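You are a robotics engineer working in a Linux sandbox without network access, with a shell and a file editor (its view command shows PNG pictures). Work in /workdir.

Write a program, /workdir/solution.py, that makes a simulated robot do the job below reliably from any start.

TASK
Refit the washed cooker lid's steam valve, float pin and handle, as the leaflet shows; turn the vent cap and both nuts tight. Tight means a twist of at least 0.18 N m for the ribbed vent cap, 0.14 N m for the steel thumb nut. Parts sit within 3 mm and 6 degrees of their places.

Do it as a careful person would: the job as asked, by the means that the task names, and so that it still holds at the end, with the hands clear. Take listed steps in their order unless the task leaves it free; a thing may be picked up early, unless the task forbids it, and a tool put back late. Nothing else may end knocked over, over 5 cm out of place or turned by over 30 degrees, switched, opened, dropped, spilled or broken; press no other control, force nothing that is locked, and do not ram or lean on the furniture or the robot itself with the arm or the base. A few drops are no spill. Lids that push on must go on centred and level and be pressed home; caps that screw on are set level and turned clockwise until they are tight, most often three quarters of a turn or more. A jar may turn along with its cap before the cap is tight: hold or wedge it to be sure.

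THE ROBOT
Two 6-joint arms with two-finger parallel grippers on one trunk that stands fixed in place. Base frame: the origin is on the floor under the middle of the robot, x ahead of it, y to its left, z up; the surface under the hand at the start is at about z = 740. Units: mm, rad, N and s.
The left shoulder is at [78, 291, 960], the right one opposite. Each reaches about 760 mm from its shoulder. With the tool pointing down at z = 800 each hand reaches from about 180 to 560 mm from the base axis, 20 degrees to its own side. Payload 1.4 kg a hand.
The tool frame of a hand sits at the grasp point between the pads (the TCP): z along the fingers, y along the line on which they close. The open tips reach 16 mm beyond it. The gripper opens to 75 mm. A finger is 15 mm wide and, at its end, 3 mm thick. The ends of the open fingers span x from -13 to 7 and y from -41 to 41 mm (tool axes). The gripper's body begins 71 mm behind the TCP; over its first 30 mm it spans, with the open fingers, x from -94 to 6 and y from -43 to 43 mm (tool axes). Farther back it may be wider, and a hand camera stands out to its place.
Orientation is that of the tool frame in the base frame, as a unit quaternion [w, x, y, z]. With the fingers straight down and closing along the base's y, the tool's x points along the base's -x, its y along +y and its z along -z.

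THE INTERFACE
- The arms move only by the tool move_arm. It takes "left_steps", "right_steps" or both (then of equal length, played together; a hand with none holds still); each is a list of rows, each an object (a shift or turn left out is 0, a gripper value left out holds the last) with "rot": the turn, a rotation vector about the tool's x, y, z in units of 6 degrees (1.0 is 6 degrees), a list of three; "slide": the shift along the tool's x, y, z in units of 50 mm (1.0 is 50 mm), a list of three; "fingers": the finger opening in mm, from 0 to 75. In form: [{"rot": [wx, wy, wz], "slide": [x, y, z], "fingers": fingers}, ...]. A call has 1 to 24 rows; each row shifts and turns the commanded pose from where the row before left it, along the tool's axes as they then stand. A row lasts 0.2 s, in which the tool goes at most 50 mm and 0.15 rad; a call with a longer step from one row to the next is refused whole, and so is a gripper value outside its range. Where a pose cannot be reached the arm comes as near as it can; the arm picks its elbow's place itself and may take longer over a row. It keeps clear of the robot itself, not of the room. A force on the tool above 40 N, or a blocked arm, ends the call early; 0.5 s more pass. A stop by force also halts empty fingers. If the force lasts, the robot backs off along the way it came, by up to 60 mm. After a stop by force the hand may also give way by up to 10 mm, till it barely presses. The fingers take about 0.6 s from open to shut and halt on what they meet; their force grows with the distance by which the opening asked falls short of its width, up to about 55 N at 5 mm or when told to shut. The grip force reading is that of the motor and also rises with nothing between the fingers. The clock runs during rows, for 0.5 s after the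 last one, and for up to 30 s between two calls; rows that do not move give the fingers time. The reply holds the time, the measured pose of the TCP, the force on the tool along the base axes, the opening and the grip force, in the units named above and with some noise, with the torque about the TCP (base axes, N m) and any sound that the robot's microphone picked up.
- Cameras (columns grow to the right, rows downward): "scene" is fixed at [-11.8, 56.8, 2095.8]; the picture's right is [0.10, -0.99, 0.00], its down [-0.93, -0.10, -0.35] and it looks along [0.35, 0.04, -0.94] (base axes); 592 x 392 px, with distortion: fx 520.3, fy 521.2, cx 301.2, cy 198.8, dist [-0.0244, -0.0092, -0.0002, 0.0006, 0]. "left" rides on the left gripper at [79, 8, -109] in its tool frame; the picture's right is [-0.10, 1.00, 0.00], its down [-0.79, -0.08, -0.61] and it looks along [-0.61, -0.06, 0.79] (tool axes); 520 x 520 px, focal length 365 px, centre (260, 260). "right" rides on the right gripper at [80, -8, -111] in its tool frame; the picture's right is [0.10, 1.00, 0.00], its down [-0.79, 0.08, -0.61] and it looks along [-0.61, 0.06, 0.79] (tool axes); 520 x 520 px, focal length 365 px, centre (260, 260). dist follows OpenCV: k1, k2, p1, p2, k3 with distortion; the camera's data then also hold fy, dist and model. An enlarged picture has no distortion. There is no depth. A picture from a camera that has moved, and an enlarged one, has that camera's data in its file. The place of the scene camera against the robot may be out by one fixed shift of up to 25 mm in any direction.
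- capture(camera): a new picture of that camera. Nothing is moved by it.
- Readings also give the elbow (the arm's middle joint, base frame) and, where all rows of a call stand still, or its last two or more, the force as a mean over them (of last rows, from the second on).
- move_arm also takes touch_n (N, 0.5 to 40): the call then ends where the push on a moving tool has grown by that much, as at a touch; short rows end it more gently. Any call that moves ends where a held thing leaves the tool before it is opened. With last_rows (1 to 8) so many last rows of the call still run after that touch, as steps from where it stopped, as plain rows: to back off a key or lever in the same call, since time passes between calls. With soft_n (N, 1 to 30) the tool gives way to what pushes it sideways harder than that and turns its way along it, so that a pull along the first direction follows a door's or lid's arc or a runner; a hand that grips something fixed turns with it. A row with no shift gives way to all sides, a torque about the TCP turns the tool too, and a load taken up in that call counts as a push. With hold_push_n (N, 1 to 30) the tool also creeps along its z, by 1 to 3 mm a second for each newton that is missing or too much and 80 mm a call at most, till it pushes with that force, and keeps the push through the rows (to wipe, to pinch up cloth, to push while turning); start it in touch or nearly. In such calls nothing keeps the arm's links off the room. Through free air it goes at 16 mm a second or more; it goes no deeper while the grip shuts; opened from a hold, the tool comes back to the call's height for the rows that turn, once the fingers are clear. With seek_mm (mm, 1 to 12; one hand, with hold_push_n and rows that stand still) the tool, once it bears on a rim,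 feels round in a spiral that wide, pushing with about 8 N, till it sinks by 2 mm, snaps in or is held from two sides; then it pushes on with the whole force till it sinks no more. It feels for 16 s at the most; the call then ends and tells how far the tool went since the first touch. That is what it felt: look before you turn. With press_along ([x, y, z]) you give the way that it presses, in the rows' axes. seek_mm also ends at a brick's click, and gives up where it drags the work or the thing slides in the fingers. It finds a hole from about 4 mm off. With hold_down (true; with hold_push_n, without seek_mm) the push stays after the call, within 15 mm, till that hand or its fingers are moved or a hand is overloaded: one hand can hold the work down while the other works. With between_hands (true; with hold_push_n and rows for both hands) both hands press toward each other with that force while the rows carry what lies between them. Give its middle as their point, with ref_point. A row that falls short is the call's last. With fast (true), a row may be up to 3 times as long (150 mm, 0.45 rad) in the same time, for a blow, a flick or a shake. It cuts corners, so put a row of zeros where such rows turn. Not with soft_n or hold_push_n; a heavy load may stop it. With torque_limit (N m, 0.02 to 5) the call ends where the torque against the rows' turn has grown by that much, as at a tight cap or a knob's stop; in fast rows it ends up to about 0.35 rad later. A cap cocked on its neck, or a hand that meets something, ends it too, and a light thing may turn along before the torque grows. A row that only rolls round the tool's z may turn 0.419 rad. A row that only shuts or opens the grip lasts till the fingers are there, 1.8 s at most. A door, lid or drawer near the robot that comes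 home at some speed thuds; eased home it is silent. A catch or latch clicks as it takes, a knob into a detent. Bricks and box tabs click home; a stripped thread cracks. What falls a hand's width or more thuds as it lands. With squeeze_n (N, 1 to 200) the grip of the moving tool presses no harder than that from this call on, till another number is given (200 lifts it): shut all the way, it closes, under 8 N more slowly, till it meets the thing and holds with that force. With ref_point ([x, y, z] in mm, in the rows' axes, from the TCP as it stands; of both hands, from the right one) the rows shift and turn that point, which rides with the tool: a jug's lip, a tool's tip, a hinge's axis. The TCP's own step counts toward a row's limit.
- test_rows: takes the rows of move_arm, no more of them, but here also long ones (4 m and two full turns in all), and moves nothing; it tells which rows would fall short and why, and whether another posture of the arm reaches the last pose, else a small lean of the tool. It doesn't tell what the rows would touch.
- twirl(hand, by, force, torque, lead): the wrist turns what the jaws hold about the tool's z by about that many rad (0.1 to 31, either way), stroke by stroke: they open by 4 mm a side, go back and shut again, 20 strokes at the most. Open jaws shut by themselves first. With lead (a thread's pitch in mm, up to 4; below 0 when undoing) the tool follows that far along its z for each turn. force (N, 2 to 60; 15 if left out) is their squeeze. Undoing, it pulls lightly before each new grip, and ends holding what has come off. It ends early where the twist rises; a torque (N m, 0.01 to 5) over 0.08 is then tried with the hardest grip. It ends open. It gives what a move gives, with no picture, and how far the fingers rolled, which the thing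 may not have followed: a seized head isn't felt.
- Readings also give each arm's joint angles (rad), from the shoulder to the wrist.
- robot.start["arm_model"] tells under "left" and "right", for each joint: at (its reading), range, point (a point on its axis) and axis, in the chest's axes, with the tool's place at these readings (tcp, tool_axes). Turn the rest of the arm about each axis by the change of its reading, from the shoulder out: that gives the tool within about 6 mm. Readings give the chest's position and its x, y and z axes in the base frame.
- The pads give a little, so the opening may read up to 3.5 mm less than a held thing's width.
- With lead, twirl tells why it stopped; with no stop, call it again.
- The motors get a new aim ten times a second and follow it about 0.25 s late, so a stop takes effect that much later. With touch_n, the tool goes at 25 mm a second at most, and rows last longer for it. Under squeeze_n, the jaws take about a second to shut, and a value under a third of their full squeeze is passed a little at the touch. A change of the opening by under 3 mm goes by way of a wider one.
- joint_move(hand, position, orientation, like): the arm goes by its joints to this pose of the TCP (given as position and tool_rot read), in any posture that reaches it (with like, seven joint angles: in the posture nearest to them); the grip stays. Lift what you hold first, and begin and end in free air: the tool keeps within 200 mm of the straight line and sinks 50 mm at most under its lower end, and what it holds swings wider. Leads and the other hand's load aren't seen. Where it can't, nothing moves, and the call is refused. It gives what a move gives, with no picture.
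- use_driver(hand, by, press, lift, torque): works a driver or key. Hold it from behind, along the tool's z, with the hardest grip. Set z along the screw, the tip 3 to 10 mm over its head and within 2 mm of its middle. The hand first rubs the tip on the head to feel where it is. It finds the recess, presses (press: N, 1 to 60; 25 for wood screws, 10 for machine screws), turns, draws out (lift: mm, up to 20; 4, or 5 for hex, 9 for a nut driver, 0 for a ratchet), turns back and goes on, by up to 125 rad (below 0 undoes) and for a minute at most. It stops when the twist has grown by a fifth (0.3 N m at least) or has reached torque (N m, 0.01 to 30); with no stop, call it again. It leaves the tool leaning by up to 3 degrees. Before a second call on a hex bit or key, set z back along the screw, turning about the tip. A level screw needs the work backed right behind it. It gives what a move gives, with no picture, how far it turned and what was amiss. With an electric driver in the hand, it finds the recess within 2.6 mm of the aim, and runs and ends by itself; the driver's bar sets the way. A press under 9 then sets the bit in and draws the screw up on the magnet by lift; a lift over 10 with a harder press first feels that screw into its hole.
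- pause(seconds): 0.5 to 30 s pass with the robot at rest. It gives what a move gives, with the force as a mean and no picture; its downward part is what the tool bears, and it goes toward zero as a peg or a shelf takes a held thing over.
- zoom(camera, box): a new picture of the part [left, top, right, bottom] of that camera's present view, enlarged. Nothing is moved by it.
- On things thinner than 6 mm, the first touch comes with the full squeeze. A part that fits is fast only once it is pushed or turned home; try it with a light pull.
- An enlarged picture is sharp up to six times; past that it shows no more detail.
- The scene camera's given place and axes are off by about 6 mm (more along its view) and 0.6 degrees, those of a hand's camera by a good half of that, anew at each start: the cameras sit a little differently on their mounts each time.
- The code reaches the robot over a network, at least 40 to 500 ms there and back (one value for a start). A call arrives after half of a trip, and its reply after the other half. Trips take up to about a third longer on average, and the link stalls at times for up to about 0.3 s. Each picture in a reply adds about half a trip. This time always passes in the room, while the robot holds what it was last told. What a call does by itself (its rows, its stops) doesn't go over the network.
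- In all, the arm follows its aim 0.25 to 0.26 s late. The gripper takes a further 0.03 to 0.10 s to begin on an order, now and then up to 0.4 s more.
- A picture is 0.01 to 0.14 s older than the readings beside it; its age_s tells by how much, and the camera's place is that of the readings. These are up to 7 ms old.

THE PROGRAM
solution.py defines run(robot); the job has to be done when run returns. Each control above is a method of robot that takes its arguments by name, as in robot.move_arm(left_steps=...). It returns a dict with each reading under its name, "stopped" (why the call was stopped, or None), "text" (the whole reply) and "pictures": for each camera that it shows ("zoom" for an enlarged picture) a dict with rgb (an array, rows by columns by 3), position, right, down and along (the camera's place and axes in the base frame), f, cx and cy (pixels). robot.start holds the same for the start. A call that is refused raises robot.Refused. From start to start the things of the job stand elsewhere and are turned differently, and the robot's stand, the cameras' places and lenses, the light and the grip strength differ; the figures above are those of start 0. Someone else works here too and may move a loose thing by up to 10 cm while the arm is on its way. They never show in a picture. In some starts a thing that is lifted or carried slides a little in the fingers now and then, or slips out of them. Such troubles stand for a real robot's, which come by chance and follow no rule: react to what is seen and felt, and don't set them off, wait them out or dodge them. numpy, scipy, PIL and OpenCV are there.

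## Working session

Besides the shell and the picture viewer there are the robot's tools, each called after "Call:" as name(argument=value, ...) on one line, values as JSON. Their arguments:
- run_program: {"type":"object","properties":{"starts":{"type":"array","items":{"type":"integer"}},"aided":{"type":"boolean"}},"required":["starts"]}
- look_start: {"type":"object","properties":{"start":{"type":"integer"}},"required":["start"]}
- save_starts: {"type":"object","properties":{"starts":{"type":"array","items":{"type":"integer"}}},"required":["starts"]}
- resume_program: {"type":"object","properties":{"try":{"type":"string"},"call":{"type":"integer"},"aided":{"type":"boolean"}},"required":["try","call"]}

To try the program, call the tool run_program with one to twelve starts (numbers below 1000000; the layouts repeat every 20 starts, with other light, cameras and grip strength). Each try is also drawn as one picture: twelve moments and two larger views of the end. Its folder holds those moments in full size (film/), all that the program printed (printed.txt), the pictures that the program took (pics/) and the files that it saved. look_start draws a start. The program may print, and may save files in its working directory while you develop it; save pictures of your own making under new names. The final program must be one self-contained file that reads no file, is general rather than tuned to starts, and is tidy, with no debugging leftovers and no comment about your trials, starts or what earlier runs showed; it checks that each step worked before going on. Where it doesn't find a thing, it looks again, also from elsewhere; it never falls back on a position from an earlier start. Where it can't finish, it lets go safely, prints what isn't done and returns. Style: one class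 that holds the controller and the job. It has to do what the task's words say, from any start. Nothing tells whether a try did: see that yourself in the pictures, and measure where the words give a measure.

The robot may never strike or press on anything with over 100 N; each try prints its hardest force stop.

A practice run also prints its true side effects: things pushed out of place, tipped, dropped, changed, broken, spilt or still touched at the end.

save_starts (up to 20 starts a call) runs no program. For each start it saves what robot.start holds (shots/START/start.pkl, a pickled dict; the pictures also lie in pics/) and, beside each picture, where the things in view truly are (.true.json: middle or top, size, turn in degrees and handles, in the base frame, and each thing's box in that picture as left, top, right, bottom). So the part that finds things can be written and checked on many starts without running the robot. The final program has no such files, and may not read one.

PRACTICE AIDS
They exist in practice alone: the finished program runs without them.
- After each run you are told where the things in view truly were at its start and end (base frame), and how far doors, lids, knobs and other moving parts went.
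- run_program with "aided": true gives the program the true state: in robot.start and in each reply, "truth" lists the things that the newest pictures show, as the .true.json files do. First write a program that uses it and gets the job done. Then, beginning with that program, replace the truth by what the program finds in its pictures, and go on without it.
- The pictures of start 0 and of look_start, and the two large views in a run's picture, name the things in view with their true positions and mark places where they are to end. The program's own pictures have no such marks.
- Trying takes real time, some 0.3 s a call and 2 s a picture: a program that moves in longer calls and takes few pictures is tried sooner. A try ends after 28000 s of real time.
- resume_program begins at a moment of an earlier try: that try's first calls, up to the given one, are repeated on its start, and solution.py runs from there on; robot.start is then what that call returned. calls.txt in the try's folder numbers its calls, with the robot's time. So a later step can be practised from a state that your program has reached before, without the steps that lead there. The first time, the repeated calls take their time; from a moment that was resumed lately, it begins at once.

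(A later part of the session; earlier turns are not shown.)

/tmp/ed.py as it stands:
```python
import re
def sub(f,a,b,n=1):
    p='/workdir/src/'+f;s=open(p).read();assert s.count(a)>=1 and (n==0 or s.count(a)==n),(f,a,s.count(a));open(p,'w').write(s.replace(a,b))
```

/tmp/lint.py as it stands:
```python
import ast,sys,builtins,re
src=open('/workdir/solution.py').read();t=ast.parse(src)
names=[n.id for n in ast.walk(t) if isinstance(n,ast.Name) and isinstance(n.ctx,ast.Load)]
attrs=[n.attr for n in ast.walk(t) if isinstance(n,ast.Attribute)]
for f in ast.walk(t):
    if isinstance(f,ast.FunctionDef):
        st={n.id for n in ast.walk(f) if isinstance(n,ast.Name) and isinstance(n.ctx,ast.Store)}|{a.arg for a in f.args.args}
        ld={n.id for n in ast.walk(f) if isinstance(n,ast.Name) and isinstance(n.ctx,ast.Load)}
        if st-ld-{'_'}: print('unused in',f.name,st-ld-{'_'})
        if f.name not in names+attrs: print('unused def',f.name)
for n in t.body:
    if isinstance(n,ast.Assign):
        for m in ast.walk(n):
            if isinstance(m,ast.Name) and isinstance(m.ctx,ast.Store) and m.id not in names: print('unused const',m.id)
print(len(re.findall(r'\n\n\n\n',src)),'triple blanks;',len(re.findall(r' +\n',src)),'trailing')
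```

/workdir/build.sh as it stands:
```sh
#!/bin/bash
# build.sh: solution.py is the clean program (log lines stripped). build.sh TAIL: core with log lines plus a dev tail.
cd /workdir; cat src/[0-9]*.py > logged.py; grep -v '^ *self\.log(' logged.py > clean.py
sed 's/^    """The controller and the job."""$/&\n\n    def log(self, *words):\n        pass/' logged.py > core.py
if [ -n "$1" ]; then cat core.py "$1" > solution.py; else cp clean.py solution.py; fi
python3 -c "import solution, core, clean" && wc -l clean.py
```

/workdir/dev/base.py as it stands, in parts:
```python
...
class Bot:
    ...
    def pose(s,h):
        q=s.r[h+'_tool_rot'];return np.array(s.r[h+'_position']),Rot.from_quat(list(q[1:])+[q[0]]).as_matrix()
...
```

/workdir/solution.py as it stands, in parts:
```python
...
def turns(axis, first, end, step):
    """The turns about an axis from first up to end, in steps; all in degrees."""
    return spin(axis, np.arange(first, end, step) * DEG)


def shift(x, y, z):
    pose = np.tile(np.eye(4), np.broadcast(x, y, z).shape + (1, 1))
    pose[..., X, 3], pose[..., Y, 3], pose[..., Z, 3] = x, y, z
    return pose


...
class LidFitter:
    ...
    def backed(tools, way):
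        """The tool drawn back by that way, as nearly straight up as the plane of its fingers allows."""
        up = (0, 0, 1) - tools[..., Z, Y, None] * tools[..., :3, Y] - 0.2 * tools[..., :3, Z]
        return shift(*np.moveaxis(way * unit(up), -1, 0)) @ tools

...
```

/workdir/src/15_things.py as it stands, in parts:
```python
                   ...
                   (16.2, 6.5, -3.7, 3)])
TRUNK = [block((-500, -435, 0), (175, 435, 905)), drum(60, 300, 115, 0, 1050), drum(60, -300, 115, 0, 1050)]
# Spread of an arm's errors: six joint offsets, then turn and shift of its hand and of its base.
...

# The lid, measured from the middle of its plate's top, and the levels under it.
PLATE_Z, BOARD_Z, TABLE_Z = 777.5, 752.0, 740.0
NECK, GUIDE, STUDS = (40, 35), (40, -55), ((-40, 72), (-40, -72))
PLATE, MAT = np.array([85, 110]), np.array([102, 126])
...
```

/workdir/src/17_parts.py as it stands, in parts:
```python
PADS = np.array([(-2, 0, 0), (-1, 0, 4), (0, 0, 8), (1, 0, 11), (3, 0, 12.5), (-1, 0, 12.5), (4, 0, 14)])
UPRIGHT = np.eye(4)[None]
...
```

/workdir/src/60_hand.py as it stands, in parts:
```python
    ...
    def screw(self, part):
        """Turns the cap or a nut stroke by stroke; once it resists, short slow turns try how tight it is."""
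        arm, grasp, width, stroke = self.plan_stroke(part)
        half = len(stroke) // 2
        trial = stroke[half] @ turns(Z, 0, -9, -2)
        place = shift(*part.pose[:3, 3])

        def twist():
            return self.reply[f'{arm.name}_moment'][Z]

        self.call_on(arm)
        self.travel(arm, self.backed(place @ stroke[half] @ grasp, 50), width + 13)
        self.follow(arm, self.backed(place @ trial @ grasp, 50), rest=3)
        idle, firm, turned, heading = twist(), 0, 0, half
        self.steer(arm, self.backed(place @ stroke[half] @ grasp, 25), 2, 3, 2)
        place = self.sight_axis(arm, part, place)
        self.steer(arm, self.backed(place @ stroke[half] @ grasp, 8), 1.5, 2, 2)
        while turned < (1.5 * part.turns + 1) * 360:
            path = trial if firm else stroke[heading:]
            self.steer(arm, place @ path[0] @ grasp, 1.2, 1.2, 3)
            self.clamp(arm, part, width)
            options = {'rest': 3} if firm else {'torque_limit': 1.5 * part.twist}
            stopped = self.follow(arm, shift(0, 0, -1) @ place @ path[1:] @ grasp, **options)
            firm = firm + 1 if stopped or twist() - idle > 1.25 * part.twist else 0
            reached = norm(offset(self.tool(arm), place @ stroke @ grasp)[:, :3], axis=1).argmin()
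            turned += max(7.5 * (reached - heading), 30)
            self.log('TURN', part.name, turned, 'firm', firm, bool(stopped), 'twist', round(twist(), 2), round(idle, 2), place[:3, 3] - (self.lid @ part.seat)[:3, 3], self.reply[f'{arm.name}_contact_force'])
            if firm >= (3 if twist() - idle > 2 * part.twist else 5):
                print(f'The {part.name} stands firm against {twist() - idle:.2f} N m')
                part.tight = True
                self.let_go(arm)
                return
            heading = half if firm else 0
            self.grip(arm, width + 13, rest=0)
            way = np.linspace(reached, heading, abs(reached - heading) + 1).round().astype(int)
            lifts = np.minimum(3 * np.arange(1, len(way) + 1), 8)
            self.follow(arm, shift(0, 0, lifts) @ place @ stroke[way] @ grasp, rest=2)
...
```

```bash
cd /tmp; cat > /tmp/e4.py <<'EOF'
from ed import sub
sub('60_hand.py','''        """Turns the cap or a nut stroke by stroke; once it resists, short slow turns try how tight it is."""
''','''        """Turns the cap or a nut stroke by stroke; once it resists, short slow turns try how tight it is.

        The wrist is soft, so these turns are made longer while the twist stays small.
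        """
''')
sub('60_hand.py',"""        half = len(stroke) // 2
        trial = stroke[half] @ turns(Z, 0, -9, -2)
        place = shift(*part.pose[:3, 3])
""","""        half = len(stroke) // 2
        trial, steps = stroke[half] @ turns(Z, 0, -15, -2), 5
        place = shift(*part.pose[:3, 3])
""")
sub('60_hand.py',"self.backed(place @ trial @ grasp, 50)","self.backed(place @ trial[:steps] @ grasp, 50)")
sub('60_hand.py',"path = trial if firm else","path = trial[:steps] if firm else")
sub('60_hand.py',"""            firm = firm + 1 if stopped or twist() - idle > 1.25 * part.twist else 0
""","""            borne = twist() - idle
            if firm and 0.7 < borne / part.twist < 2:
                steps += 1
            firm = firm + 1 if stopped or borne > 1.25 * part.twist else 0
""")
sub('60_hand.py',"""(3 if twist() - idle > 2 * part.twist else 5):
                print(f'The {part.name} stands firm against {twist() - idle:.2f} N m')""","""(3 if borne > 2 * part.twist else 5):
                print(f'The {part.name} stands firm against {borne:.2f} N m')""")
EOF
python3 e4.py; cd /workdir; ./build.sh; python3 /tmp/lint.py; awk 'length>120 {print FNR": "length": "$0}' solution.py; sed -n '/    def screw/,/    def sight_axis/p' solution.py
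```

```text
1561 clean.py
unused def __init__
0 triple blanks; 0 trailing
    def screw(self, part):
        """Turns the cap or a nut stroke by stroke; once it resists, short slow turns try how tight it is.

        The wrist is soft, so these turns are made longer while the twist stays small.
        """
        arm, grasp, width, stroke = self.plan_stroke(part)
        half = len(stroke) // 2
        trial, steps = stroke[half] @ turns(Z, 0, -15, -2), 5
        place = shift(*part.pose[:3, 3])

        def twist():
            return self.reply[f'{arm.name}_moment'][Z]

        self.call_on(arm)
        self.travel(arm, self.backed(place @ stroke[half] @ grasp, 50), width + 13)
        self.follow(arm, self.backed(place @ trial[:steps] @ grasp, 50), rest=3)
        idle, firm, turned, heading = twist(), 0, 0, half
        self.steer(arm, self.backed(place @ stroke[half] @ grasp, 25), 2, 3, 2)
        place = self.sight_axis(arm, part, place)
        self.steer(arm, self.backed(place @ stroke[half] @ grasp, 8), 1.5, 2, 2)
        while turned < (1.5 * part.turns + 1) * 360:
            path = trial[:steps] if firm else stroke[heading:]
            self.steer(arm, place @ path[0] @ grasp, 1.2, 1.2, 3)
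            self.clamp(arm, part, width)
            options = {'rest': 3} if firm else {'torque_limit': 1.5 * part.twist}
            stopped = self.follow(arm, shift(0, 0, -1) @ place @ path[1:] @ grasp, **options)
            borne = twist() - idle
            if firm and 0.7 < borne / part.twist < 2:
                steps += 1
            firm = firm + 1 if stopped or borne > 1.25 * part.twist else 0
            reached = norm(offset(self.tool(arm), place @ stroke @ grasp)[:, :3], axis=1).argmin()
            turned += max(7.5 * (reached - heading), 30)
            if firm >= (3 if borne > 2 * part.twist else 5):
                print(f'The {part.name} stands firm against {borne:.2f} N m')
                part.tight = True
                self.let_go(arm)
                return
            heading = half if firm else 0
            self.grip(arm, width + 13, rest=0)
            way = np.linspace(reached, heading, abs(reached - heading) + 1).round().astype(int)
            lifts = np.minimum(3 * np.arange(1, len(way) + 1), 8)
            self.follow(arm, shift(0, 0, lifts) @ place @ stroke[way] @ grasp, rest=2)
            place = self.sight_axis(arm, part, place)
        raise Setback(f'the {part.name} turns without getting tight')

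    def sight_axis(self, arm, part, place):
```

```bash
cd /tmp; cat > /tmp/e5.py <<'EOF'
from ed import sub
sub('17_parts.py',"PADS = np.array([","# The parts. Places on the pads that may hold one, and the attitudes in which a round one may be found.\nPADS = np.array([")
sub('15_things.py',"""# The lid, measured from the middle of its plate's top, and the levels under it.
PLATE_Z, BOARD_Z, TABLE_Z = 777.5, 752.0, 740.0
""","""# The heights of the lid's plate, the board and the table; then places measured from the middle of that plate.
PLATE_Z, BOARD_Z, TABLE_Z = 777.5, 752.0, 740.0
""")
sub('15_things.py',"""TRUNK = [""","""# The room that the hands leave to the trunk and the shoulders.
TRUNK = [""")
EOF
python3 e5.py; cd /workdir; ./build.sh; python3 /tmp/lint.py; awk 'length>120 {print FNR": "length": "$0}' solution.py; grep -n "#" solution.py | cut -c1-140; grep -n "open(\|import \|truth" solution.py; OMP_NUM_THREADS=1 timeout 400 python3 dev/mock.py 031_start49 0.08 2>&1 | tail -22; cp solution.py dev/clean_040.py
```

```text
1563 clean.py
unused def __init__
0 triple blanks; 0 trailing
121:# The robot.
127:AHEAD = np.array([0, 0.4, 1.4, np.pi - 1.8, np.pi / 2, 0])  # The posture in which an arm reads its place best.
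132:# Cross-sections of a finger: z, x of its front and its back edge, thickness.
135:# The room that the hands leave to the trunk and the shoulders.
137:# Spread of an arm's errors: six joint offsets, then turn and shift of its hand and of its base.
140:# The heights of the lid's plate, the board and the table; then places measured from the middle of that plate.
175:# The parts. Places on the pads that may hold one, and the attitudes in which a round one may be found.
313:    # Kinematics. The readings are off by the arm's errors; poses are true ones unless named otherwise.
389:    # Motion.
518:    # Pictures, and fitting figures to their edges.
759:    # The room, as solids to keep clear of.
827:    # Calibration.
926:    # Finding the parts.
1083:    # Planning: which hand takes a part how, and whether it must be set down on the way.
1185:    # Picking up and putting down.
1286:    # Seating.
1395:    # Screwing.
1467:    # The job.
7:from contextlib import suppress
8:from types import SimpleNamespace as Record
10:import cv2
11:import numpy as np
12:from numpy.linalg import inv, norm
13:from scipy.optimize import least_squares
14:from scipy.spatial.distance import cdist
15:from scipy.spatial.transform import Rotation
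362:        """The joint readings for these poses, drawn in till the elbow keeps its least bend, as read and in truth."""
STROKE left 210.0 tilt 15 [ 3.72  0.   21.14]
Setback: the left nut is not to be seen on its thread
STROKE left 210.0 tilt 15 [ 3.72  0.   21.14]
The left nut stands firm against 0.50 N m
PLAN right nut right -0.67 final 21.72 7
STROKE right 187.5 tilt 15 [ 3.72  0.   21.14]
Setback: the right nut is not to be seen on its thread
STROKE right 187.5 tilt 15 [ 3.72  0.   21.14]
Setback: the right nut is not to be seen on its thread
STROKE right 187.5 tilt 15 [ 3.72  0.   21.14]
Setback: the right nut is not to be seen on its thread
STROKE right 187.5 tilt 15 [ 3.72  0.   21.14]
The right nut stands firm against 0.50 N m
Done: the sealing ring, 0.0 mm and 0.0 degrees off
Done: the valve body, 0.0 mm and 0.0 degrees off
Done: the valve ball, 0.0 mm and 0.0 degrees off
Done: the vent cap, 0.0 mm and 0.0 degrees off
Done: the float pin, 0.0 mm and 0.0 degrees off
Done: the handle, 0.0 mm and 0.0 degrees off
Done: the left nut, 0.0 mm and 0.0 degrees off
Done: the right nut, 0.0 mm and 0.0 degrees off
{'move': 532, 'joint': 158, 'pause': 50, 'pic': 173} 3344 rows; cpu 44 low {'sealing ring': -54.5, 'valve body': -3.7, 'valve ball': -1.3, 'vent cap': -30.4, 'float pin': -5.8, 'handle': -10.1, 'left nut': -2.8}
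```

Call:
run_program(starts=[200,201,202,203,204,205,206,207,208,209,210,211])

```text
start 200: the program ran to its end; ended at 1660 s after 943 calls; force stops 0; side effects: none; picture: runs/040_start200/film.png
truly, at the start (base frame, mm): orange sealing ring middle [334.0, 97.0, 744.0], turned -85.0 degrees; steam valve body middle [637.0, 426.0, 766.0], turned -74.0 degrees; steel valve ball middle [426.0, 461.0, 748.0], turned 12.0 degrees; red float pin middle [405.0, 407.0, 748.0], turned 89.0 degrees; bow handle middle [472.0, -286.0, 760.0], turned -148.0 degrees; ribbed vent cap middle [676.0, 314.0, 771.0], turned -179.0 degrees; steel thumb nut middle [534.0, -176.0, 759.0], turned -73.0 degrees; steel thumb nut middle [397.0, 31.0, 747.0], turned 97.0 degrees; spare cooker lid middle [565.0, 17.0, 776.0], turned -90.0 degrees; grey work board middle [610.0, 147.0, 755.0], turned -90.0 degrees
truly, at the end (base frame, mm): orange sealing ring middle [605.0, 51.0, 782.0], turned -45.0 degrees; red float pin middle [604.0, -39.0, 790.0], turned -119.0 degrees; bow handle middle [525.0, 18.0, 798.0], turned -91.0 degrees; ribbed vent cap middle [606.0, 51.0, 805.0], turned 136.0 degrees; steel thumb nut middle [524.0, -54.0, 792.0], turned -87.0 degrees; steel thumb nut middle [526.0, 90.0, 792.0], turned 82.0 degrees; rice cooker plug middle [278.0, -748.0, 778.0], turned -90.0 degrees
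truly, parts that move: power strip switch turns from -12 (shut) to 12 (open) degrees: 12 at the start, 12 to 12 on the way, 12 at the end
The vent cap stands firm against 0.80 N m
Setback: the float pin is not where it was
The left nut stands firm against 0.34 N m
The right nut stands firm against 0.30 N m
Done: the sealing ring, 0.6 mm and 0.1 degrees off
Done: the valve body, 0.7 mm and 0.2 degrees off
Done: the valve ball, 1.5 mm and 0.0 degrees off
Done: the vent cap, 0.5 mm and 0.4 degrees off
Done: the float pin, 0.8 mm and 0.6 degrees off
Done: the handle, 1.1 mm and 0.3 degrees off
Done: the left nut, 0.7 mm and 0.3 degrees off
Done: the right nut, 0.5 mm and 0.1 degrees off

start 201: the program ran to its end; ended at 1635 s after 922 calls; force stops 0; side effects: none; picture: runs/040_start201/film.png
truly, at the start (base frame, mm): orange sealing ring middle [598.0, 134.0, 756.0], turned -119.0 degrees; steam valve body middle [354.0, 288.0, 754.0], turned 135.0 degrees; steel valve ball middle [357.0, 378.0, 748.0], turned 177.0 degrees; red float pin middle [392.0, 236.0, 751.0], turned 0.0 degrees; bow handle middle [510.0, -198.0, 772.0], turned 0.0 degrees; ribbed vent cap middle [614.0, 318.0, 771.0], turned -139.0 degrees; steel thumb nut middle [388.0, -223.0, 747.0], turned -8.0 degrees; steel thumb nut middle [589.0, -255.0, 759.0], turned -141.0 degrees
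truly, at the end (base frame, mm): orange sealing ring middle [556.0, 1.0, 782.0], turned -135.0 degrees; red float pin middle [554.0, -89.0, 790.0], turned 28.0 degrees; bow handle middle [475.0, -32.0, 798.0], turned 89.0 degrees; ribbed vent cap middle [556.0, 1.0, 805.0], turned 175.0 degrees; steel thumb nut middle [476.0, 40.0, 792.0], turned -6.0 degrees; steel thumb nut middle [474.0, -104.0, 792.0], turned -158.0 degrees
Setback: the sealing ring is not where it was
The vent cap stands firm against 0.75 N m
The left nut stands firm against 0.37 N m
The right nut stands firm against 0.40 N m
Done: the sealing ring, 0.3 mm and 0.2 degrees off
Done: the valve body, 0.7 mm and 0.2 degrees off
Done: the valve ball, 1.1 mm and 0.0 degrees off
Done: the vent cap, 0.3 mm and 0.2 degrees off
Done: the float pin, 0.2 mm and 0.2 degrees off
Done: the handle, 0.8 mm and 0.1 degrees off
Done: the left nut, 0.2 mm and 0.7 degrees off
Done: the right nut, 0.4 mm and 0.4 degrees off

start 202: the program ran to its end; ended at 1589 s after 836 calls; force stops 0; side effects: none; picture: runs/040_start202/film.png
truly, at the start (base frame, mm): orange sealing ring middle [280.0, -19.0, 744.0], turned 29.0 degrees; steam valve body middle [603.0, 105.0, 766.0], turned 92.0 degrees; steel valve ball middle [595.0, 294.0, 760.0], turned 46.0 degrees; red float pin middle [435.0, 359.0, 763.0], turned 87.0 degrees; bow handle middle [386.0, -328.0, 760.0], turned -93.0 degrees; ribbed vent cap middle [529.0, 85.0, 771.0], turned -45.0 degrees; steel thumb nut middle [500.0, -288.0, 759.0], turned 69.0 degrees; steel thumb nut middle [596.0, -380.0, 759.0], turned -29.0 degrees
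truly, at the end (base frame, mm): orange sealing ring middle [555.0, -99.0, 782.0], turned -18.0 degrees; red float pin middle [554.0, -189.0, 790.0], turned -19.0 degrees; bow handle middle [476.0, -132.0, 798.0], turned 89.0 degrees; ribbed vent cap middle [556.0, -99.0, 805.0], turned -89.0 degrees; steel thumb nut middle [476.0, -60.0, 792.0], turned 63.0 degrees; steel thumb nut middle [474.0, -204.0, 792.0], turned -30.0 degrees; spare cooker lid middle [515.0, -133.0, 776.0], turned -91.0 degrees
The vent cap stands firm against 0.61 N m
The left nut stands firm against 0.41 N m
The right nut stands firm against 0.35 N m
Done: the sealing ring, 0.1 mm and 0.1 degrees off
Done: the valve body, 0.3 mm and 0.1 degrees off
Done: the valve ball, 0.9 mm and 0.0 degrees off
Done: the vent cap, 0.2 mm and 0.1 degrees off
Done: the float pin, 0.4 mm and 0.6 degrees off
Done: the handle, 0.7 mm and 0.3 degrees off
Done: the left nut, 0.6 mm and 0.4 degrees off
Done: the right nut, 0.4 mm and 0.3 degrees off

start 203: the program ran to its end; ended at 1708 s after 825 calls; force stops 0; side effects: none; picture: runs/040_start203/film.png
truly, at the start (base frame, mm): orange sealing ring middle [497.0, 178.0, 756.0], turned -36.0 degrees; steam valve body middle [467.0, 330.0, 766.0], turned -42.0 degrees; steel valve ball middle [535.0, 487.0, 760.0], turned -17.0 degrees; red float pin middle [352.0, 140.0, 751.0], turned 28.0 degrees; bow handle middle [378.0, -133.0, 769.0], turned 171.0 degrees; ribbed vent cap middle [629.0, 362.0, 771.0], turned -178.0 degrees; steel thumb nut middle [593.0, -202.0, 759.0], turned -8.0 degrees; steel thumb nut middle [400.0, -193.0, 750.0], turned -118.0 degrees; spare cooker lid middle [515.0, 17.0, 776.0], turned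 -90.0 degrees; grey work board middle [560.0, 147.0, 755.0], turned -90.0 degrees
truly, at the end (base frame, mm): orange sealing ring middle [556.0, 51.0, 782.0], turned -22.0 degrees; red float pin middle [554.0, -38.0, 790.0], turned -1.0 degrees; bow handle middle [475.0, 18.0, 798.0], turned -91.0 degrees; ribbed vent cap middle [556.0, 51.0, 805.0], turned 137.0 degrees; steel thumb nut middle [474.0, -54.0, 792.0], turned -30.0 degrees; steel thumb nut middle [476.0, 90.0, 792.0], turned 2.0 degrees; power strip switch middle [395.0, -748.0, 781.0], turned to 12.0 degrees (shut -12.0, open 12.0)
truly, parts that move: power strip switch turns from -12 (shut) to 12 (open) degrees: 12 at the start, 12 to 12 on the way, 12 at the end
The vent cap stands firm against 1.01 N m
The left nut stands firm against 0.47 N m
The right nut stands firm against 0.36 N m
Done: the sealing ring, 1.1 mm and 0.2 degrees off
Done: the valve body, 0.7 mm and 0.4 degrees off
Done: the valve ball, 1.6 mm and 0.0 degrees off
Done: the vent cap, 0.3 mm and 0.5 degrees off
Done: the float pin, 0.4 mm and 0.5 degrees off
Done: the handle, 0.5 mm and 0.2 degrees off
Done: the left nut, 0.4 mm and 0.4 degrees off
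Done: the right nut, 0.2 mm and 0.2 degrees off

start 204: the program ran to its end; ended at 1945 s after 1157 calls; force stops 0; side effects: none; picture: runs/040_start204/film.png
truly, at the start (base frame, mm): orange sealing ring middle [370.0, 274.0, 744.0], turned -121.0 degrees; steam valve body middle [496.0, 196.0, 760.0], turned 99.0 degrees; steel valve ball middle [544.0, 475.0, 760.0], turned 131.0 degrees; red float pin middle [498.0, 414.0, 751.0], turned 90.0 degrees; bow handle middle [470.0, -308.0, 760.0], turned -42.0 degrees; ribbed vent cap middle [733.0, 215.0, 771.0], turned -116.0 degrees; steel thumb nut middle [474.0, -151.0, 747.0], turned -30.0 degrees; steel thumb nut middle [667.0, -275.0, 759.0], turned -125.0 degrees; spare cooker lid middle [615.0, -33.0, 776.0], turned -90.0 degrees
truly, at the end (base frame, mm): orange sealing ring middle [656.0, 1.0, 782.0], turned -91.0 degrees; red float pin middle [654.0, -89.0, 790.0], turned 11.0 degrees; bow handle middle [576.0, -33.0, 798.0], turned 89.0 degrees; ribbed vent cap middle [656.0, 1.0, 805.0], turned -149.0 degrees; steel thumb nut middle [577.0, 40.0, 792.0], turned -57.0 degrees; steel thumb nut middle [574.0, -104.0, 792.0], turned -153.0 degrees
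Setback: the valve ball lies where no hand can take it
The vent cap stands firm against 0.74 N m
Setback: the left hand falls short of its goal
The left nut stands firm against 0.42 N m
The right nut stands firm against 0.45 N m
Done: the sealing ring, 0.2 mm and 0.3 degrees off
Done: the valve body, 0.3 mm and 0.2 degrees off
Done: the valve ball, 1.3 mm and 0.0 degrees off
Done: the vent cap, 0.5 mm and 0.3 degrees off
Done: the float pin, 0.2 mm and 0.8 degrees off
Done: the handle, 0.7 mm and 0.4 degrees off
Done: the left nut, 0.4 mm and 0.3 degrees off
Done: the right nut, 0.7 mm and 0.3 degrees off

start 205: the program ran to its end; ended at 1504 s after 819 calls; force stops 0; side effects: none; picture: runs/040_start205/film.png
truly, at the start (base frame, mm): orange sealing ring middle [414.0, 282.0, 756.0], turned 77.0 degrees; steam valve body middle [551.0, 388.0, 766.0], turned 128.0 degrees; steel valve ball middle [628.0, 171.0, 760.0], turned -109.0 degrees; red float pin middle [544.0, 185.0, 763.0], turned 166.0 degrees; bow handle middle [352.0, -161.0, 760.0], turned -105.0 degrees; ribbed vent cap middle [461.0, 537.0, 769.0], turned -159.0 degrees; steel thumb nut middle [520.0, -223.0, 759.0], turned -143.0 degrees; steel thumb nut middle [432.0, -261.0, 747.0], turned 39.0 degrees; spare cooker lid middle [515.0, 17.0, 776.0], turned -90.0 degrees; grey work board middle [560.0, 147.0, 755.0], turned -90.0 degrees
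truly, at the end (base frame, mm): orange sealing ring middle [556.0, 51.0, 782.0], turned 45.0 degrees; red float pin middle [554.0, -39.0, 790.0], turned 135.0 degrees; bow handle middle [476.0, 18.0, 798.0], turned -91.0 degrees; ribbed vent cap middle [556.0, 51.0, 805.0], turned 129.0 degrees; steel thumb nut middle [476.0, 90.0, 792.0], turned -175.0 degrees; steel thumb nut middle [474.0, -54.0, 792.0], turned 31.0 degrees; power strip switch middle [395.0, -748.0, 781.0], turned to 12.0 degrees (shut -12.0, open 12.0)
truly, parts that move: power strip switch turns from -12 (shut) to 12 (open) degrees: 12 at the start, 12 to 12 on the way, 12 at the end
The vent cap stands firm against 0.64 N m
The left nut stands firm against 0.38 N m
The right nut stands firm against 0.44 N m
Done: the sealing ring, 0.4 mm and 0.2 degrees off
Done: the valve body, 0.7 mm and 0.2 degrees off
Done: the valve ball, 1.7 mm and 0.0 degrees off
Done: the vent cap, 0.3 mm and 0.2 degrees off
Done: the float pin, 0.8 mm and 0.6 degrees off
Done: the handle, 0.7 mm and 0.5 degrees off
Done: the left nut, 0.4 mm and 0.1 degrees off
Done: the right nut, 0.4 mm and 0.9 degrees off

start 206: the program ran to its end; ended at 2950 s after 1343 calls; force stops 0; side effects: rl cup is still touched; picture: runs/040_start206/film.png
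truly, at the start (base frame, mm): orange sealing ring middle [261.0, 394.0, 744.0], turned 170.0 degrees; steam valve body middle [501.0, 509.0, 766.0], turned 122.0 degrees; steel valve ball middle [488.0, 324.0, 760.0], turned 18.0 degrees; red float pin middle [574.0, 523.0, 763.0], turned -179.0 degrees; bow handle middle [609.0, -137.0, 772.0], turned -119.0 degrees; ribbed vent cap middle [364.0, 347.0, 759.0], turned 45.0 degrees; steel thumb nut middle [418.0, -108.0, 759.0], turned 175.0 degrees; steel thumb nut middle [380.0, -38.0, 747.0], turned -17.0 degrees; grey work board middle [560.0, 197.0, 755.0], turned -90.0 degrees; spare cooker lid middle [515.0, 67.0, 776.0], turned -90.0 degrees
truly, at the end (base frame, mm): orange sealing ring middle [556.0, 102.0, 782.0], turned -161.0 degrees; steam valve body middle [262.0, 417.0, 953.0], turned 127.0 degrees; steel valve ball middle [264.0, 418.0, 969.0], turned 44.0 degrees; red float pin middle [574.0, 523.0, 763.0], turned -179.0 degrees; bow handle middle [609.0, -137.0, 772.0], turned -119.0 degrees; ribbed vent cap middle [364.0, 347.0, 759.0], turned 45.0 degrees; steel thumb nut middle [418.0, -108.0, 759.0], turned 175.0 degrees; steel thumb nut middle [380.0, -38.0, 747.0], turned -17.0 degrees; power strip switch middle [395.0, -698.0, 781.0], turned to 12.0 degrees (shut -12.0, open 12.0); grey work board middle [560.0, 197.0, 755.0], turned -90.0 degrees
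truly, parts that move: power strip switch turns from -12 (shut) to 12 (open) degrees: 12 at the start, 12 to 12 on the way, 12 at the end
Setback: the valve ball is not to be seen on the lid
Setback: not to be found: valve ball
Setback: the valve ball lies where no hand can take it
Setback: not to be found: valve ball
Setback: not to be found: valve ball
Done: the sealing ring, 1.0 mm and 0.2 degrees off
Done: the valve body, 0.7 mm and 0.1 degrees off
Not done: the valve ball
Not done: the vent cap
Not done: the float pin
Not done: the handle
Not done: the left nut
Not done: the right nut

start 207: the program ran to its end; ended at 1453 s after 827 calls; force stops 0; side effects: none; picture: runs/040_start207/film.png
truly, at the start (base frame, mm): orange sealing ring middle [497.0, 163.0, 756.0], turned 95.0 degrees; steam valve body middle [564.0, 276.0, 766.0], turned 103.0 degrees; steel valve ball middle [487.0, 60.0, 760.0], turned -38.0 degrees; red float pin middle [425.0, 253.0, 763.0], turned 5.0 degrees; bow handle middle [375.0, -257.0, 768.0], turned -14.0 degrees; ribbed vent cap middle [369.0, 215.0, 759.0], turned 10.0 degrees; steel thumb nut middle [347.0, -40.0, 747.0], turned -115.0 degrees; steel thumb nut middle [357.0, -108.0, 747.0], turned 101.0 degrees; spare cooker lid middle [515.0, -83.0, 776.0], turned -90.0 degrees; grey work board middle [560.0, 47.0, 755.0], turned -90.0 degrees
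truly, at the end (base frame, mm): orange sealing ring middle [556.0, -49.0, 782.0], turned 64.0 degrees; red float pin middle [554.0, -139.0, 790.0], turned 4.0 degrees; bow handle middle [475.0, -82.0, 798.0], turned 89.0 degrees; ribbed vent cap middle [556.0, -49.0, 805.0], turned 21.0 degrees; steel thumb nut middle [476.0, -10.0, 792.0], turned -159.0 degrees; steel thumb nut middle [474.0, -154.0, 792.0], turned 53.0 degrees
The vent cap stands firm against 0.95 N m
The left nut stands firm against 0.33 N m
The right nut stands firm against 0.32 N m
Done: the sealing ring, 0.8 mm and 0.4 degrees off
Done: the valve body, 0.6 mm and 0.3 degrees off
Done: the valve ball, 1.3 mm and 0.0 degrees off
Done: the vent cap, 0.4 mm and 0.5 degrees off
Done: the float pin, 0.2 mm and 0.5 degrees off
Done: the handle, 1.0 mm and 0.3 degrees off
Done: the left nut, 0.5 mm and 0.5 degrees off
Done: the right nut, 1.5 mm and 0.1 degrees off

start 208: the program ran to its end; ended at 2281 s after 1352 calls; force stops 0; side effects: none; picture: runs/040_start208/film.png
truly, at the start (base frame, mm): orange sealing ring middle [465.0, 284.0, 744.0], turned -73.0 degrees; steam valve body middle [501.0, 117.0, 754.0], turned 126.0 degrees; steel valve ball middle [496.0, 215.0, 748.0], turned 9.0 degrees; red float pin middle [755.0, 159.0, 763.0], turned 128.0 degrees; bow handle middle [519.0, -323.0, 760.0], turned 131.0 degrees; ribbed vent cap middle [576.0, 197.0, 771.0], turned -159.0 degrees; steel thumb nut middle [544.0, -200.0, 747.0], turned 134.0 degrees; steel thumb nut middle [712.0, -345.0, 747.0], turned 51.0 degrees; spare cooker lid middle [665.0, -83.0, 776.0], turned -90.0 degrees
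truly, at the end (base frame, mm): orange sealing ring middle [707.0, -48.0, 782.0], turned -150.0 degrees; red float pin middle [704.0, -139.0, 790.0], turned 83.0 degrees; bow handle middle [625.0, -81.0, 798.0], turned -91.0 degrees; ribbed vent cap middle [706.0, -49.0, 805.0], turned 125.0 degrees; steel thumb nut middle [627.0, -10.0, 792.0], turned 103.0 degrees; steel thumb nut middle [624.0, -154.0, 792.0], turned -7.0 degrees
The vent cap stands firm against 0.84 N m
Setback: the float pin lies where no hand can take it
The left nut stands firm against 0.25 N m
The right nut stands firm against 0.36 N m
Done: the sealing ring, 0.9 mm and 0.1 degrees off
Done: the valve body, 0.3 mm and 0.1 degrees off
Done: the valve ball, 1.1 mm and 0.0 degrees off
Done: the vent cap, 0.1 mm and 0.2 degrees off
Done: the float pin, 0.6 mm and 0.7 degrees off
Done: the handle, 0.7 mm and 0.4 degrees off
Done: the left nut, 0.3 mm and 0.6 degrees off
Done: the right nut, 0.3 mm and 0.8 degrees off

start 209: the program ran to its end; ended at 905 s after 499 calls; force stops 0; side effects: rl bow is still touched; picture: runs/040_start209/film.png
truly, at the start (base frame, mm): orange sealing ring middle [429.0, 581.0, 753.0], turned -32.0 degrees; steam valve body middle [547.0, 226.0, 766.0], turned 11.0 degrees; red float pin middle [393.0, 414.0, 751.0], turned 57.0 degrees; bow handle middle [578.0, -149.0, 772.0], turned -77.0 degrees; ribbed vent cap middle [391.0, 227.0, 766.0], turned -37.0 degrees; steel thumb nut middle [386.0, -209.0, 747.0], turned -50.0 degrees; steel thumb nut middle [516.0, -196.0, 747.0], turned -26.0 degrees; spare cooker lid middle [515.0, 67.0, 776.0], turned -90.0 degrees; grey work board middle [560.0, 197.0, 755.0], turned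 -90.0 degrees
truly, at the end (base frame, mm): orange sealing ring middle [556.0, 101.0, 782.0], turned -112.0 degrees; red float pin middle [554.0, 12.0, 790.0], turned -138.0 degrees; bow handle middle [268.0, -398.0, 967.0], turned 149.0 degrees; ribbed vent cap middle [556.0, 101.0, 805.0], turned -112.0 degrees; steel thumb nut middle [386.0, -209.0, 747.0], turned -50.0 degrees; steel thumb nut middle [516.0, -196.0, 747.0], turned -26.0 degrees; rice cooker plug middle [228.0, -698.0, 778.0], turned -90.0 degrees; power strip switch middle [395.0, -698.0, 781.0], turned to 12.0 degrees (shut -12.0, open 12.0); grey work board middle [560.0, 197.0, 755.0], turned -90.0 degrees; rice cooker cord middle [97.0, -755.0, 769.0]
truly, parts that move: power strip switch turns from -12 (shut) to 12 (open) degrees: 12 at the start, 12 to 12 on the way, 12 at the end
The vent cap stands firm against 0.85 N m
Setback: the float pin is not where it was
Setback: the handle is not to be seen in the fingers
Setback: the handle sits badly in the fingers
Setback: the handle sits badly in the fingers
Setback: the handle sits badly in the fingers
Setback: the handle sits badly in the fingers
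Setback: the handle sits badly in the fingers
Setback: the handle sits badly in the fingers
Setback: the handle sits badly in the fingers
Setback: the handle sits badly in the fingers
Setback: the handle sits badly in the fingers
Setback: the handle sits badly in the fingers
Setback: the handle sits badly in the fingers
Setback: the handle sits badly in the fingers
Setback: the handle sits badly in the fingers
Setback: the handle sits badly in the fingers
Setback: the handle sits badly in the fingers
Setback: the handle sits badly in the fingers
Setback: the handle sits badly in the fingers
Setback: the handle sits badly in the fingers
Setback: the handle sits badly in the fingers
Setback: the handle sits badly in the fingers
Setback: the handle sits badly in the fingers
Setback: the handle sits badly in the fingers
Setback: the handle sits badly in the fingers
Setback: the handle sits badly in the fingers
Done: the sealing ring, 0.7 mm and 0.2 degrees off
Done: the valve body, 0.7 mm and 0.3 degrees off
Done: the valve ball, 0.6 mm and 0.0 degrees off
Done: the vent cap, 0.3 mm and 0.4 degrees off
Done: the float pin, 0.6 mm and 1.6 degrees off
Not done: the handle
Not done: the left nut
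Not done: the right nut

start 210: the program ran to its end; ended at 1550 s after 845 calls; force stops 0; side effects: none; picture: runs/040_start210/film.png
truly, at the start (base frame, mm): orange sealing ring middle [324.0, 128.0, 744.0], turned -93.0 degrees; steam valve body middle [348.0, 218.0, 754.0], turned -7.0 degrees; steel valve ball middle [612.0, 392.0, 760.0], turned 60.0 degrees; red float pin middle [473.0, 543.0, 763.0], turned 16.0 degrees; bow handle middle [545.0, -99.0, 772.0], turned -157.0 degrees; ribbed vent cap middle [615.0, 249.0, 771.0], turned 104.0 degrees; steel thumb nut middle [478.0, -240.0, 747.0], turned -121.0 degrees; steel thumb nut middle [361.0, -105.0, 747.0], turned -71.0 degrees; grey work board middle [560.0, 197.0, 755.0], turned -90.0 degrees; spare cooker lid middle [515.0, 67.0, 776.0], turned -90.0 degrees
truly, at the end (base frame, mm): orange sealing ring middle [557.0, 101.0, 782.0], turned -94.0 degrees; red float pin middle [554.0, 11.0, 790.0], turned -45.0 degrees; bow handle middle [475.0, 68.0, 798.0], turned -91.0 degrees; ribbed vent cap middle [556.0, 101.0, 805.0], turned 77.0 degrees; steel thumb nut middle [474.0, -4.0, 792.0], turned -146.0 degrees; steel thumb nut middle [476.0, 140.0, 792.0], turned -68.0 degrees; rice cooker plug middle [228.0, -698.0, 778.0], turned -90.0 degrees; power strip switch middle [395.0, -698.0, 781.0], turned to 12.0 degrees (shut -12.0, open 12.0); rice cooker cord middle [97.0, -755.0, 769.0]; grey work board middle [560.0, 197.0, 755.0], turned -90.0 degrees
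truly, parts that move: power strip switch turns from -12 (shut) to 12 (open) degrees: 12 at the start, 12 to 12 on the way, 12 at the end
The vent cap stands firm against 0.60 N m
The left nut stands firm against 0.20 N m
The right nut stands firm against 0.43 N m
Done: the sealing ring, 0.9 mm and 0.1 degrees off
Done: the valve body, 0.8 mm and 0.2 degrees off
Done: the valve ball, 0.1 mm and 0.0 degrees off
Done: the vent cap, 0.4 mm and 0.3 degrees off
Done: the float pin, 0.2 mm and 0.3 degrees off
Done: the handle, 1.1 mm and 0.2 degrees off
Done: the left nut, 0.1 mm and 0.5 degrees off
Done: the right nut, 0.3 mm and 0.3 degrees off

start 211: the program ran to its end; ended at 1507 s after 876 calls; force stops 0; side effects: none; picture: runs/040_start211/film.png
truly, at the start (base frame, mm): orange sealing ring middle [297.0, 216.0, 744.0], turned -27.0 degrees; steam valve body middle [522.0, 175.0, 766.0], turned 143.0 degrees; steel valve ball middle [458.0, 426.0, 760.0], turned 69.0 degrees; red float pin middle [361.0, 83.0, 751.0], turned -56.0 degrees; bow handle middle [356.0, -219.0, 750.0], turned -104.0 degrees; ribbed vent cap middle [468.0, 277.0, 771.0], turned -50.0 degrees; steel thumb nut middle [539.0, -329.0, 747.0], turned -150.0 degrees; steel thumb nut middle [350.0, -22.0, 747.0], turned 23.0 degrees; spare cooker lid middle [515.0, -33.0, 776.0], turned -90.0 degrees; grey work board middle [560.0, 97.0, 755.0], turned -90.0 degrees
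truly, at the end (base frame, mm): orange sealing ring middle [556.0, 0.0, 782.0], turned 8.0 degrees; red float pin middle [554.0, -90.0, 790.0], turned -71.0 degrees; bow handle middle [476.0, -32.0, 798.0], turned -91.0 degrees; ribbed vent cap middle [556.0, 1.0, 805.0], turned -82.0 degrees; steel thumb nut middle [474.0, -104.0, 792.0], turned -150.0 degrees; steel thumb nut middle [476.0, 40.0, 792.0], turned -8.0 degrees
Setback: the sealing ring is not where it was
The vent cap stands firm against 0.61 N m
The left nut stands firm against 0.30 N m
The right nut stands firm against 0.30 N m
Done: the sealing ring, 0.8 mm and 0.2 degrees off
Done: the valve body, 0.7 mm and 0.1 degrees off
Done: the valve ball, 1.4 mm and 0.0 degrees off
Done: the vent cap, 0.6 mm and 0.4 degrees off
Done: the float pin, 1.2 mm and 1.1 degrees off
Done: the handle, 0.7 mm and 0.2 degrees off
Done: the left nut, 0.4 mm and 0.1 degrees off
Done: the right nut, 0.4 mm and 0.2 degrees off
```

```bash
cd /workdir; ls runs/040_start206 runs/040_start206/pics | head -30; ls runs/040_start206/pics | wc -l; ls runs/040_start206/pics | grep png | tr '\n' ' '; echo; cat runs/040_start206/printed.txt; cat runs/040_start206/pics/$(ls runs/040_start206/pics | grep json | sed -n 30p); cat dev/show.py
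```

```text
runs/040_start206:
calls.txt
film
film.png
pics
printed.txt
solution.py

runs/040_start206/pics:
000_left.json
000_left.png
000_right.json
000_right.png
000_scene.json
000_scene.png
009_right.json
009_right.png
014_right.json
014_right.png
019_right.json
019_right.png
024_right.json
024_right.png
030_right.json
030_right.png
035_right.json
035_right.png
041_right.json
041_right.png
046_right.json
1236
000_left.png 000_right.png 000_scene.png 009_right.png 014_right.png 019_right.png 024_right.png 030_right.png 035_right.png 041_right.png 046_right.png 047_zoom.png 057_left.png 062_left.png 067_left.png 072_left.png 077_left.png 082_left.png 087_left.png 092_left.png 093_zoom.png 098_left.png 099_zoom.png 1000_zoom.png 1001_zoom.png 1002_zoom.png 1003_zoom.png 100_zoom.png 1011_left.png 1012_zoom.png 1013_zoom.png 1014_zoom.png 1015_zoom.png 1023_left.png 1025_left.png 1026_zoom.png 1028_zoom.png 1029_zoom.png 102_zoom.png 1031_zoom.png 1032_zoom.png 1034_zoom.png 1036_zoom.png 1037_zoom.png 103_zoom.png 1044_left.png 1045_zoom.png 1046_zoom.png 1047_zoom.png 1048_zoom.png 1049_zoom.png 1057_left.png 1058_zoom.png 1059_zoom.png 1060_zoom.png 1061_zoom.png 1067_left.png 1068_zoom.png 1069_zoom.png 1070_zoom.png 1078_left.png 1079_zoom.png 1080_zoom.png 1081_zoom.png 1082_zoom.png 1083_zoom.png 1084_zoom.png 1085_zoom.png 1086_zoom.png 108_left.png 1092_left.png 1093_zoom.png 1094_zoom.png 1099_left.png 109_zoom.png 1100_zoom.png 1101_zoom.png 1102_zoom.png 1103_zoom.png 1104_zoom.png 1108_left.png 1109_zoom.png 110_zoom.png 1116_right.png 1117_zoom.png 1121_right.png 1122_zoom.png 1123_zoom.png 1124_zoom.png 1126_zoom.png 1127_zoom.png 112_zoom.png 1131_right.png 1132_zoom.png 1133_zoom.png 1134_zoom.png 1135_zoom.png 1139_right.png 1140_zoom.png 1141_zoom.png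 1145_right.png 1146_zoom.png 1147_zoom.png 1148_zoom.png 1149_zoom.png 1150_zoom.png 1151_zoom.png 1155_right.png 1159_right.png 1160_zoom.png 1164_right.png 1165_zoom.png 1166_zoom.png 1167_zoom.png 1168_zoom.png 1172_right.png 1173_zoom.png 1178_right.png 1179_zoom.png 117_left.png 1180_zoom.png 1184_right.png 1185_zoom.png 1189_right.png 118_zoom.png 1190_zoom.png 1194_right.png 1195_zoom.png 1199_right.png 119_zoom.png 1200_zoom.png 1201_zoom.png 1202_zoom.png 1203_zoom.png 1204_zoom.png 1205_zoom.png 1206_zoom.png 1210_right.png 1211_zoom.png 1212_zoom.png 1213_zoom.png 1214_zoom.png 121_zoom.png 1226_left.png 1227_zoom.png 1228_zoom.png 1229_zoom.png 122_zoom.png 1233_left.png 1234_zoom.png 1235_zoom.png 1236_zoom.png 1237_zoom.png 1245_left.png 1246_zoom.png 1247_zoom.png 1248_zoom.png 1249_zoom.png 1257_left.png 1258_zoom.png 1260_zoom.png 1261_zoom.png 1262_zoom.png 1263_zoom.png 1264_zoom.png 1265_zoom.png 1266_zoom.png 1267_zoom.png 1269_zoom.png 1275_left.png 1276_zoom.png 1277_zoom.png 1278_zoom.png 1279_zoom.png 127_left.png 1287_left.png 1288_zoom.png 128_zoom.png 1290_zoom.png 1291_zoom.png 1292_zoom.png 1298_left.png 1299_zoom.png 129_zoom.png 1300_zoom.png 1307_left.png 1308_zoom.png 1309_zoom.png 1310_zoom.png 1317_left.png 1318_zoom.png 1320_zoom.png 1321_zoom.png 1322_zoom.png 1330_left.png 1331_zoom.png 1332_zoom.png 1333_zoom.png 1339_left.png 1340_zoom.png 1348_left.png 1349_zoom.png 134_zoom.png 1350_zoom.png 1351_zoom.png 1352_zoom.png 1360_left.png 1362_left.png 1363_zoom.png 1364_zoom.png 1365_zoom.png 1366_zoom.png 1375_left.png 1376_zoom.png 1377_zoom.png 1378_zoom.png 1379_zoom.png 137_zoom.png 1380_zoom.png 1381_zoom.png 1382_zoom.png 1390_left.png 1396_left.png 1397_zoom.png 1398_zoom.png 1399_zoom.png 1400_zoom.png 1406_left.png 1407_zoom.png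 1408_zoom.png 1409_zoom.png 1410_zoom.png 1411_zoom.png 145_zoom.png 151_left.png 152_zoom.png 159_left.png 160_zoom.png 163_left.png 164_zoom.png 167_left.png 168_zoom.png 177_left.png 178_zoom.png 183_zoom.png 186_zoom.png 193_zoom.png 198_left.png 199_zoom.png 205_left.png 206_zoom.png 209_left.png 210_zoom.png 213_left.png 214_zoom.png 223_left.png 224_zoom.png 228_zoom.png 231_zoom.png 240_zoom.png 244_left.png 245_zoom.png 254_left.png 255_zoom.png 258_left.png 259_zoom.png 261_left.png 262_zoom.png 275_left.png 276_zoom.png 285_left.png 286_zoom.png 294_left.png 296_left.png 298_left.png 299_zoom.png 302_zoom.png 309_left.png 310_zoom.png 311_zoom.png 312_zoom.png 313_zoom.png 314_zoom.png 323_left.png 324_zoom.png 326_zoom.png 327_zoom.png 331_left.png 332_zoom.png 333_zoom.png 335_zoom.png 339_left.png 340_zoom.png 341_zoom.png 345_left.png 352_left.png 353_zoom.png 354_zoom.png 355_zoom.png 356_zoom.png 357_zoom.png 358_zoom.png 364_left.png 365_zoom.png 366_zoom.png 367_zoom.png 368_zoom.png 369_zoom.png 377_left.png 379_zoom.png 387_left.png 388_zoom.png 392_left.png 393_zoom.png 394_zoom.png 395_zoom.png 397_zoom.png 405_left.png 406_zoom.png 407_zoom.png 411_left.png 412_zoom.png 414_zoom.png 416_zoom.png 420_left.png 421_zoom.png 422_zoom.png 430_left.png 431_zoom.png 434_zoom.png 435_zoom.png 436_zoom.png 437_zoom.png 438_zoom.png 439_zoom.png 441_zoom.png 446_left.png 447_zoom.png 448_zoom.png 449_zoom.png 450_zoom.png 451_zoom.png 456_left.png 457_zoom.png 465_left.png 466_zoom.png 467_zoom.png 469_zoom.png 470_zoom.png 471_zoom.png 473_zoom.png 475_zoom.png 476_zoom.png 482_left.png 483_zoom.png 484_zoom.png 485_zoom.png 486_zoom.png 487_zoom.png 488_zoom.png 489_zoom.png 490_zoom.png 498_left.png 499_zoom.png 500_zoom.png 502_zoom.png 503_zoom.png 504_zoom.png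 505_zoom.png 507_zoom.png 515_left.png 516_zoom.png 517_zoom.png 518_zoom.png 519_zoom.png 520_zoom.png 521_zoom.png 528_left.png 529_zoom.png 530_zoom.png 531_zoom.png 539_left.png 540_zoom.png 542_zoom.png 543_zoom.png 552_right.png 553_zoom.png 554_zoom.png 555_zoom.png 559_right.png 560_zoom.png 561_zoom.png 562_zoom.png 563_zoom.png 564_zoom.png 565_zoom.png 569_right.png 570_zoom.png 571_zoom.png 575_right.png 576_zoom.png 577_zoom.png 579_zoom.png 580_zoom.png 584_right.png 585_zoom.png 586_zoom.png 587_zoom.png 588_zoom.png 589_zoom.png 590_zoom.png 591_zoom.png 596_right.png 597_zoom.png 598_zoom.png 599_zoom.png 600_zoom.png 601_zoom.png 605_right.png 606_zoom.png 607_zoom.png 608_zoom.png 609_zoom.png 610_zoom.png 611_zoom.png 616_right.png 617_zoom.png 618_zoom.png 619_zoom.png 620_zoom.png 621_zoom.png 622_zoom.png 623_zoom.png 627_right.png 628_zoom.png 629_zoom.png 633_right.png 634_zoom.png 635_zoom.png 637_zoom.png 638_zoom.png 642_right.png 643_zoom.png 644_zoom.png 648_right.png 649_zoom.png 650_zoom.png 651_zoom.png 652_zoom.png 653_zoom.png 658_right.png 659_zoom.png 660_zoom.png 661_zoom.png 662_zoom.png 663_zoom.png 664_zoom.png 665_zoom.png 666_zoom.png 667_zoom.png 668_zoom.png 669_zoom.png 673_right.png 674_zoom.png 679_right.png 680_zoom.png 681_zoom.png 682_zoom.png 686_right.png 687_zoom.png 688_zoom.png 689_zoom.png 690_zoom.png 699_left.png 700_zoom.png 709_left.png 711_left.png 712_zoom.png 717_left.png 718_zoom.png 719_zoom.png 720_zoom.png 726_left.png 727_zoom.png 728_zoom.png 729_zoom.png 737_left.png 738_zoom.png 739_zoom.png 741_zoom.png 743_zoom.png 744_zoom.png 745_zoom.png 750_left.png 751_zoom.png 752_zoom.png 753_zoom.png 759_left.png 760_zoom.png 761_zoom.png 762_zoom.png 763_zoom.png 764_zoom.png 765_zoom.png 766_zoom.png 767_zoom.png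 768_zoom.png 774_left.png 775_zoom.png 776_zoom.png 778_zoom.png 780_zoom.png 782_zoom.png 784_zoom.png 785_zoom.png 789_left.png 791_left.png 792_zoom.png 793_zoom.png 794_zoom.png 795_zoom.png 796_zoom.png 797_zoom.png 798_zoom.png 799_zoom.png 807_left.png 808_zoom.png 816_left.png 818_left.png 819_zoom.png 820_zoom.png 821_zoom.png 823_zoom.png 824_zoom.png 825_zoom.png 834_left.png 836_left.png 837_zoom.png 838_zoom.png 848_right.png 852_right.png 853_zoom.png 854_zoom.png 855_zoom.png 856_zoom.png 860_right.png 861_zoom.png 865_right.png 866_zoom.png 871_right.png 872_zoom.png 873_zoom.png 874_zoom.png 875_zoom.png 876_zoom.png 877_zoom.png 881_right.png 882_zoom.png 883_zoom.png 884_zoom.png 885_zoom.png 889_right.png 890_zoom.png 894_right.png 895_zoom.png 899_right.png 900_zoom.png 901_zoom.png 902_zoom.png 903_zoom.png 908_right.png 909_zoom.png 910_zoom.png 911_zoom.png 912_zoom.png 916_right.png 917_zoom.png 918_zoom.png 919_zoom.png 923_right.png 924_zoom.png 925_zoom.png 926_zoom.png 927_zoom.png 928_zoom.png 939_left.png 940_zoom.png 941_zoom.png 942_zoom.png 948_left.png 949_zoom.png 950_zoom.png 951_zoom.png 952_zoom.png 956_left.png 957_zoom.png 958_zoom.png 959_zoom.png 960_zoom.png 961_zoom.png 962_zoom.png 963_zoom.png 971_left.png 972_zoom.png 973_zoom.png 974_zoom.png 982_left.png 983_zoom.png 985_zoom.png 986_zoom.png 988_zoom.png 989_zoom.png 990_zoom.png 994_left.png 995_zoom.png 996_zoom.png 997_zoom.png 998_zoom.png 
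Setback: the valve ball is not to be seen on the lid
Setback: not to be found: valve ball
Setback: the valve ball lies where no hand can take it
Setback: not to be found: valve ball
Setback: not to be found: valve ball
Done: the sealing ring, 1.0 mm and 0.2 degrees off
Done: the valve body, 0.7 mm and 0.1 degrees off
Not done: the valve ball
Not done: the vent cap
Not done: the float pin
Not done: the handle
Not done: the left nut
Not done: the right nut
{"position": [423.7, 222.8, 1024.7], "right": [0.0517, 0.9978, 0.0417], "down": [0.5491, -0.0632, 0.8333], "along": [0.8341, -0.0202, -0.5512], "f": 1567.7, "cx": 459.8, "cy": 554.4, "age_s": 0.032}import sys,pickle,glob,cv2,numpy as np,re
def sheet(ims,out,cols=4,size=440,tags=None):
    T=[]
    for k,im in enumerate(ims):
        s=size/max(im.shape[:2]);im=cv2.resize(np.ascontiguousarray(im),None,fx=s,fy=s,interpolation=cv2.INTER_AREA if s<1 else cv2.INTER_CUBIC)
        t=np.zeros((size,size,3),np.uint8);t[:im.shape[0],:im.shape[1]]=im[:size,:size]
        if tags: cv2.putText(t,str(tags[k]),(3,14),0,.45,(0,0,0),3);cv2.putText(t,str(tags[k]),(3,14),0,.45,(255,255,0),1)
        T.append(t)
    while len(T)%cols: T.append(T[0]*0)
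    M=np.vstack([np.hstack(T[i:i+cols]) for i in range(0,len(T),cols)])
    cv2.imwrite(out,M[:,:,::-1])
def load(run): return pickle.load(open(glob.glob(f'/workdir/runs/{run}'+('' if 'start' in run else '*')+'/shots.pkl')[0],'rb'))
if __name__=='__main__':
    S=[(i,s) for i,s in enumerate(load(sys.argv[1])) if re.search(sys.argv[2],s['tag'])]
    sheet([s['rgb'] for i,s in S],'/tmp/a.png',int(sys.argv[3]),int(sys.argv[4]),[f"{i} {s['tag']}" for i,s in S])
```

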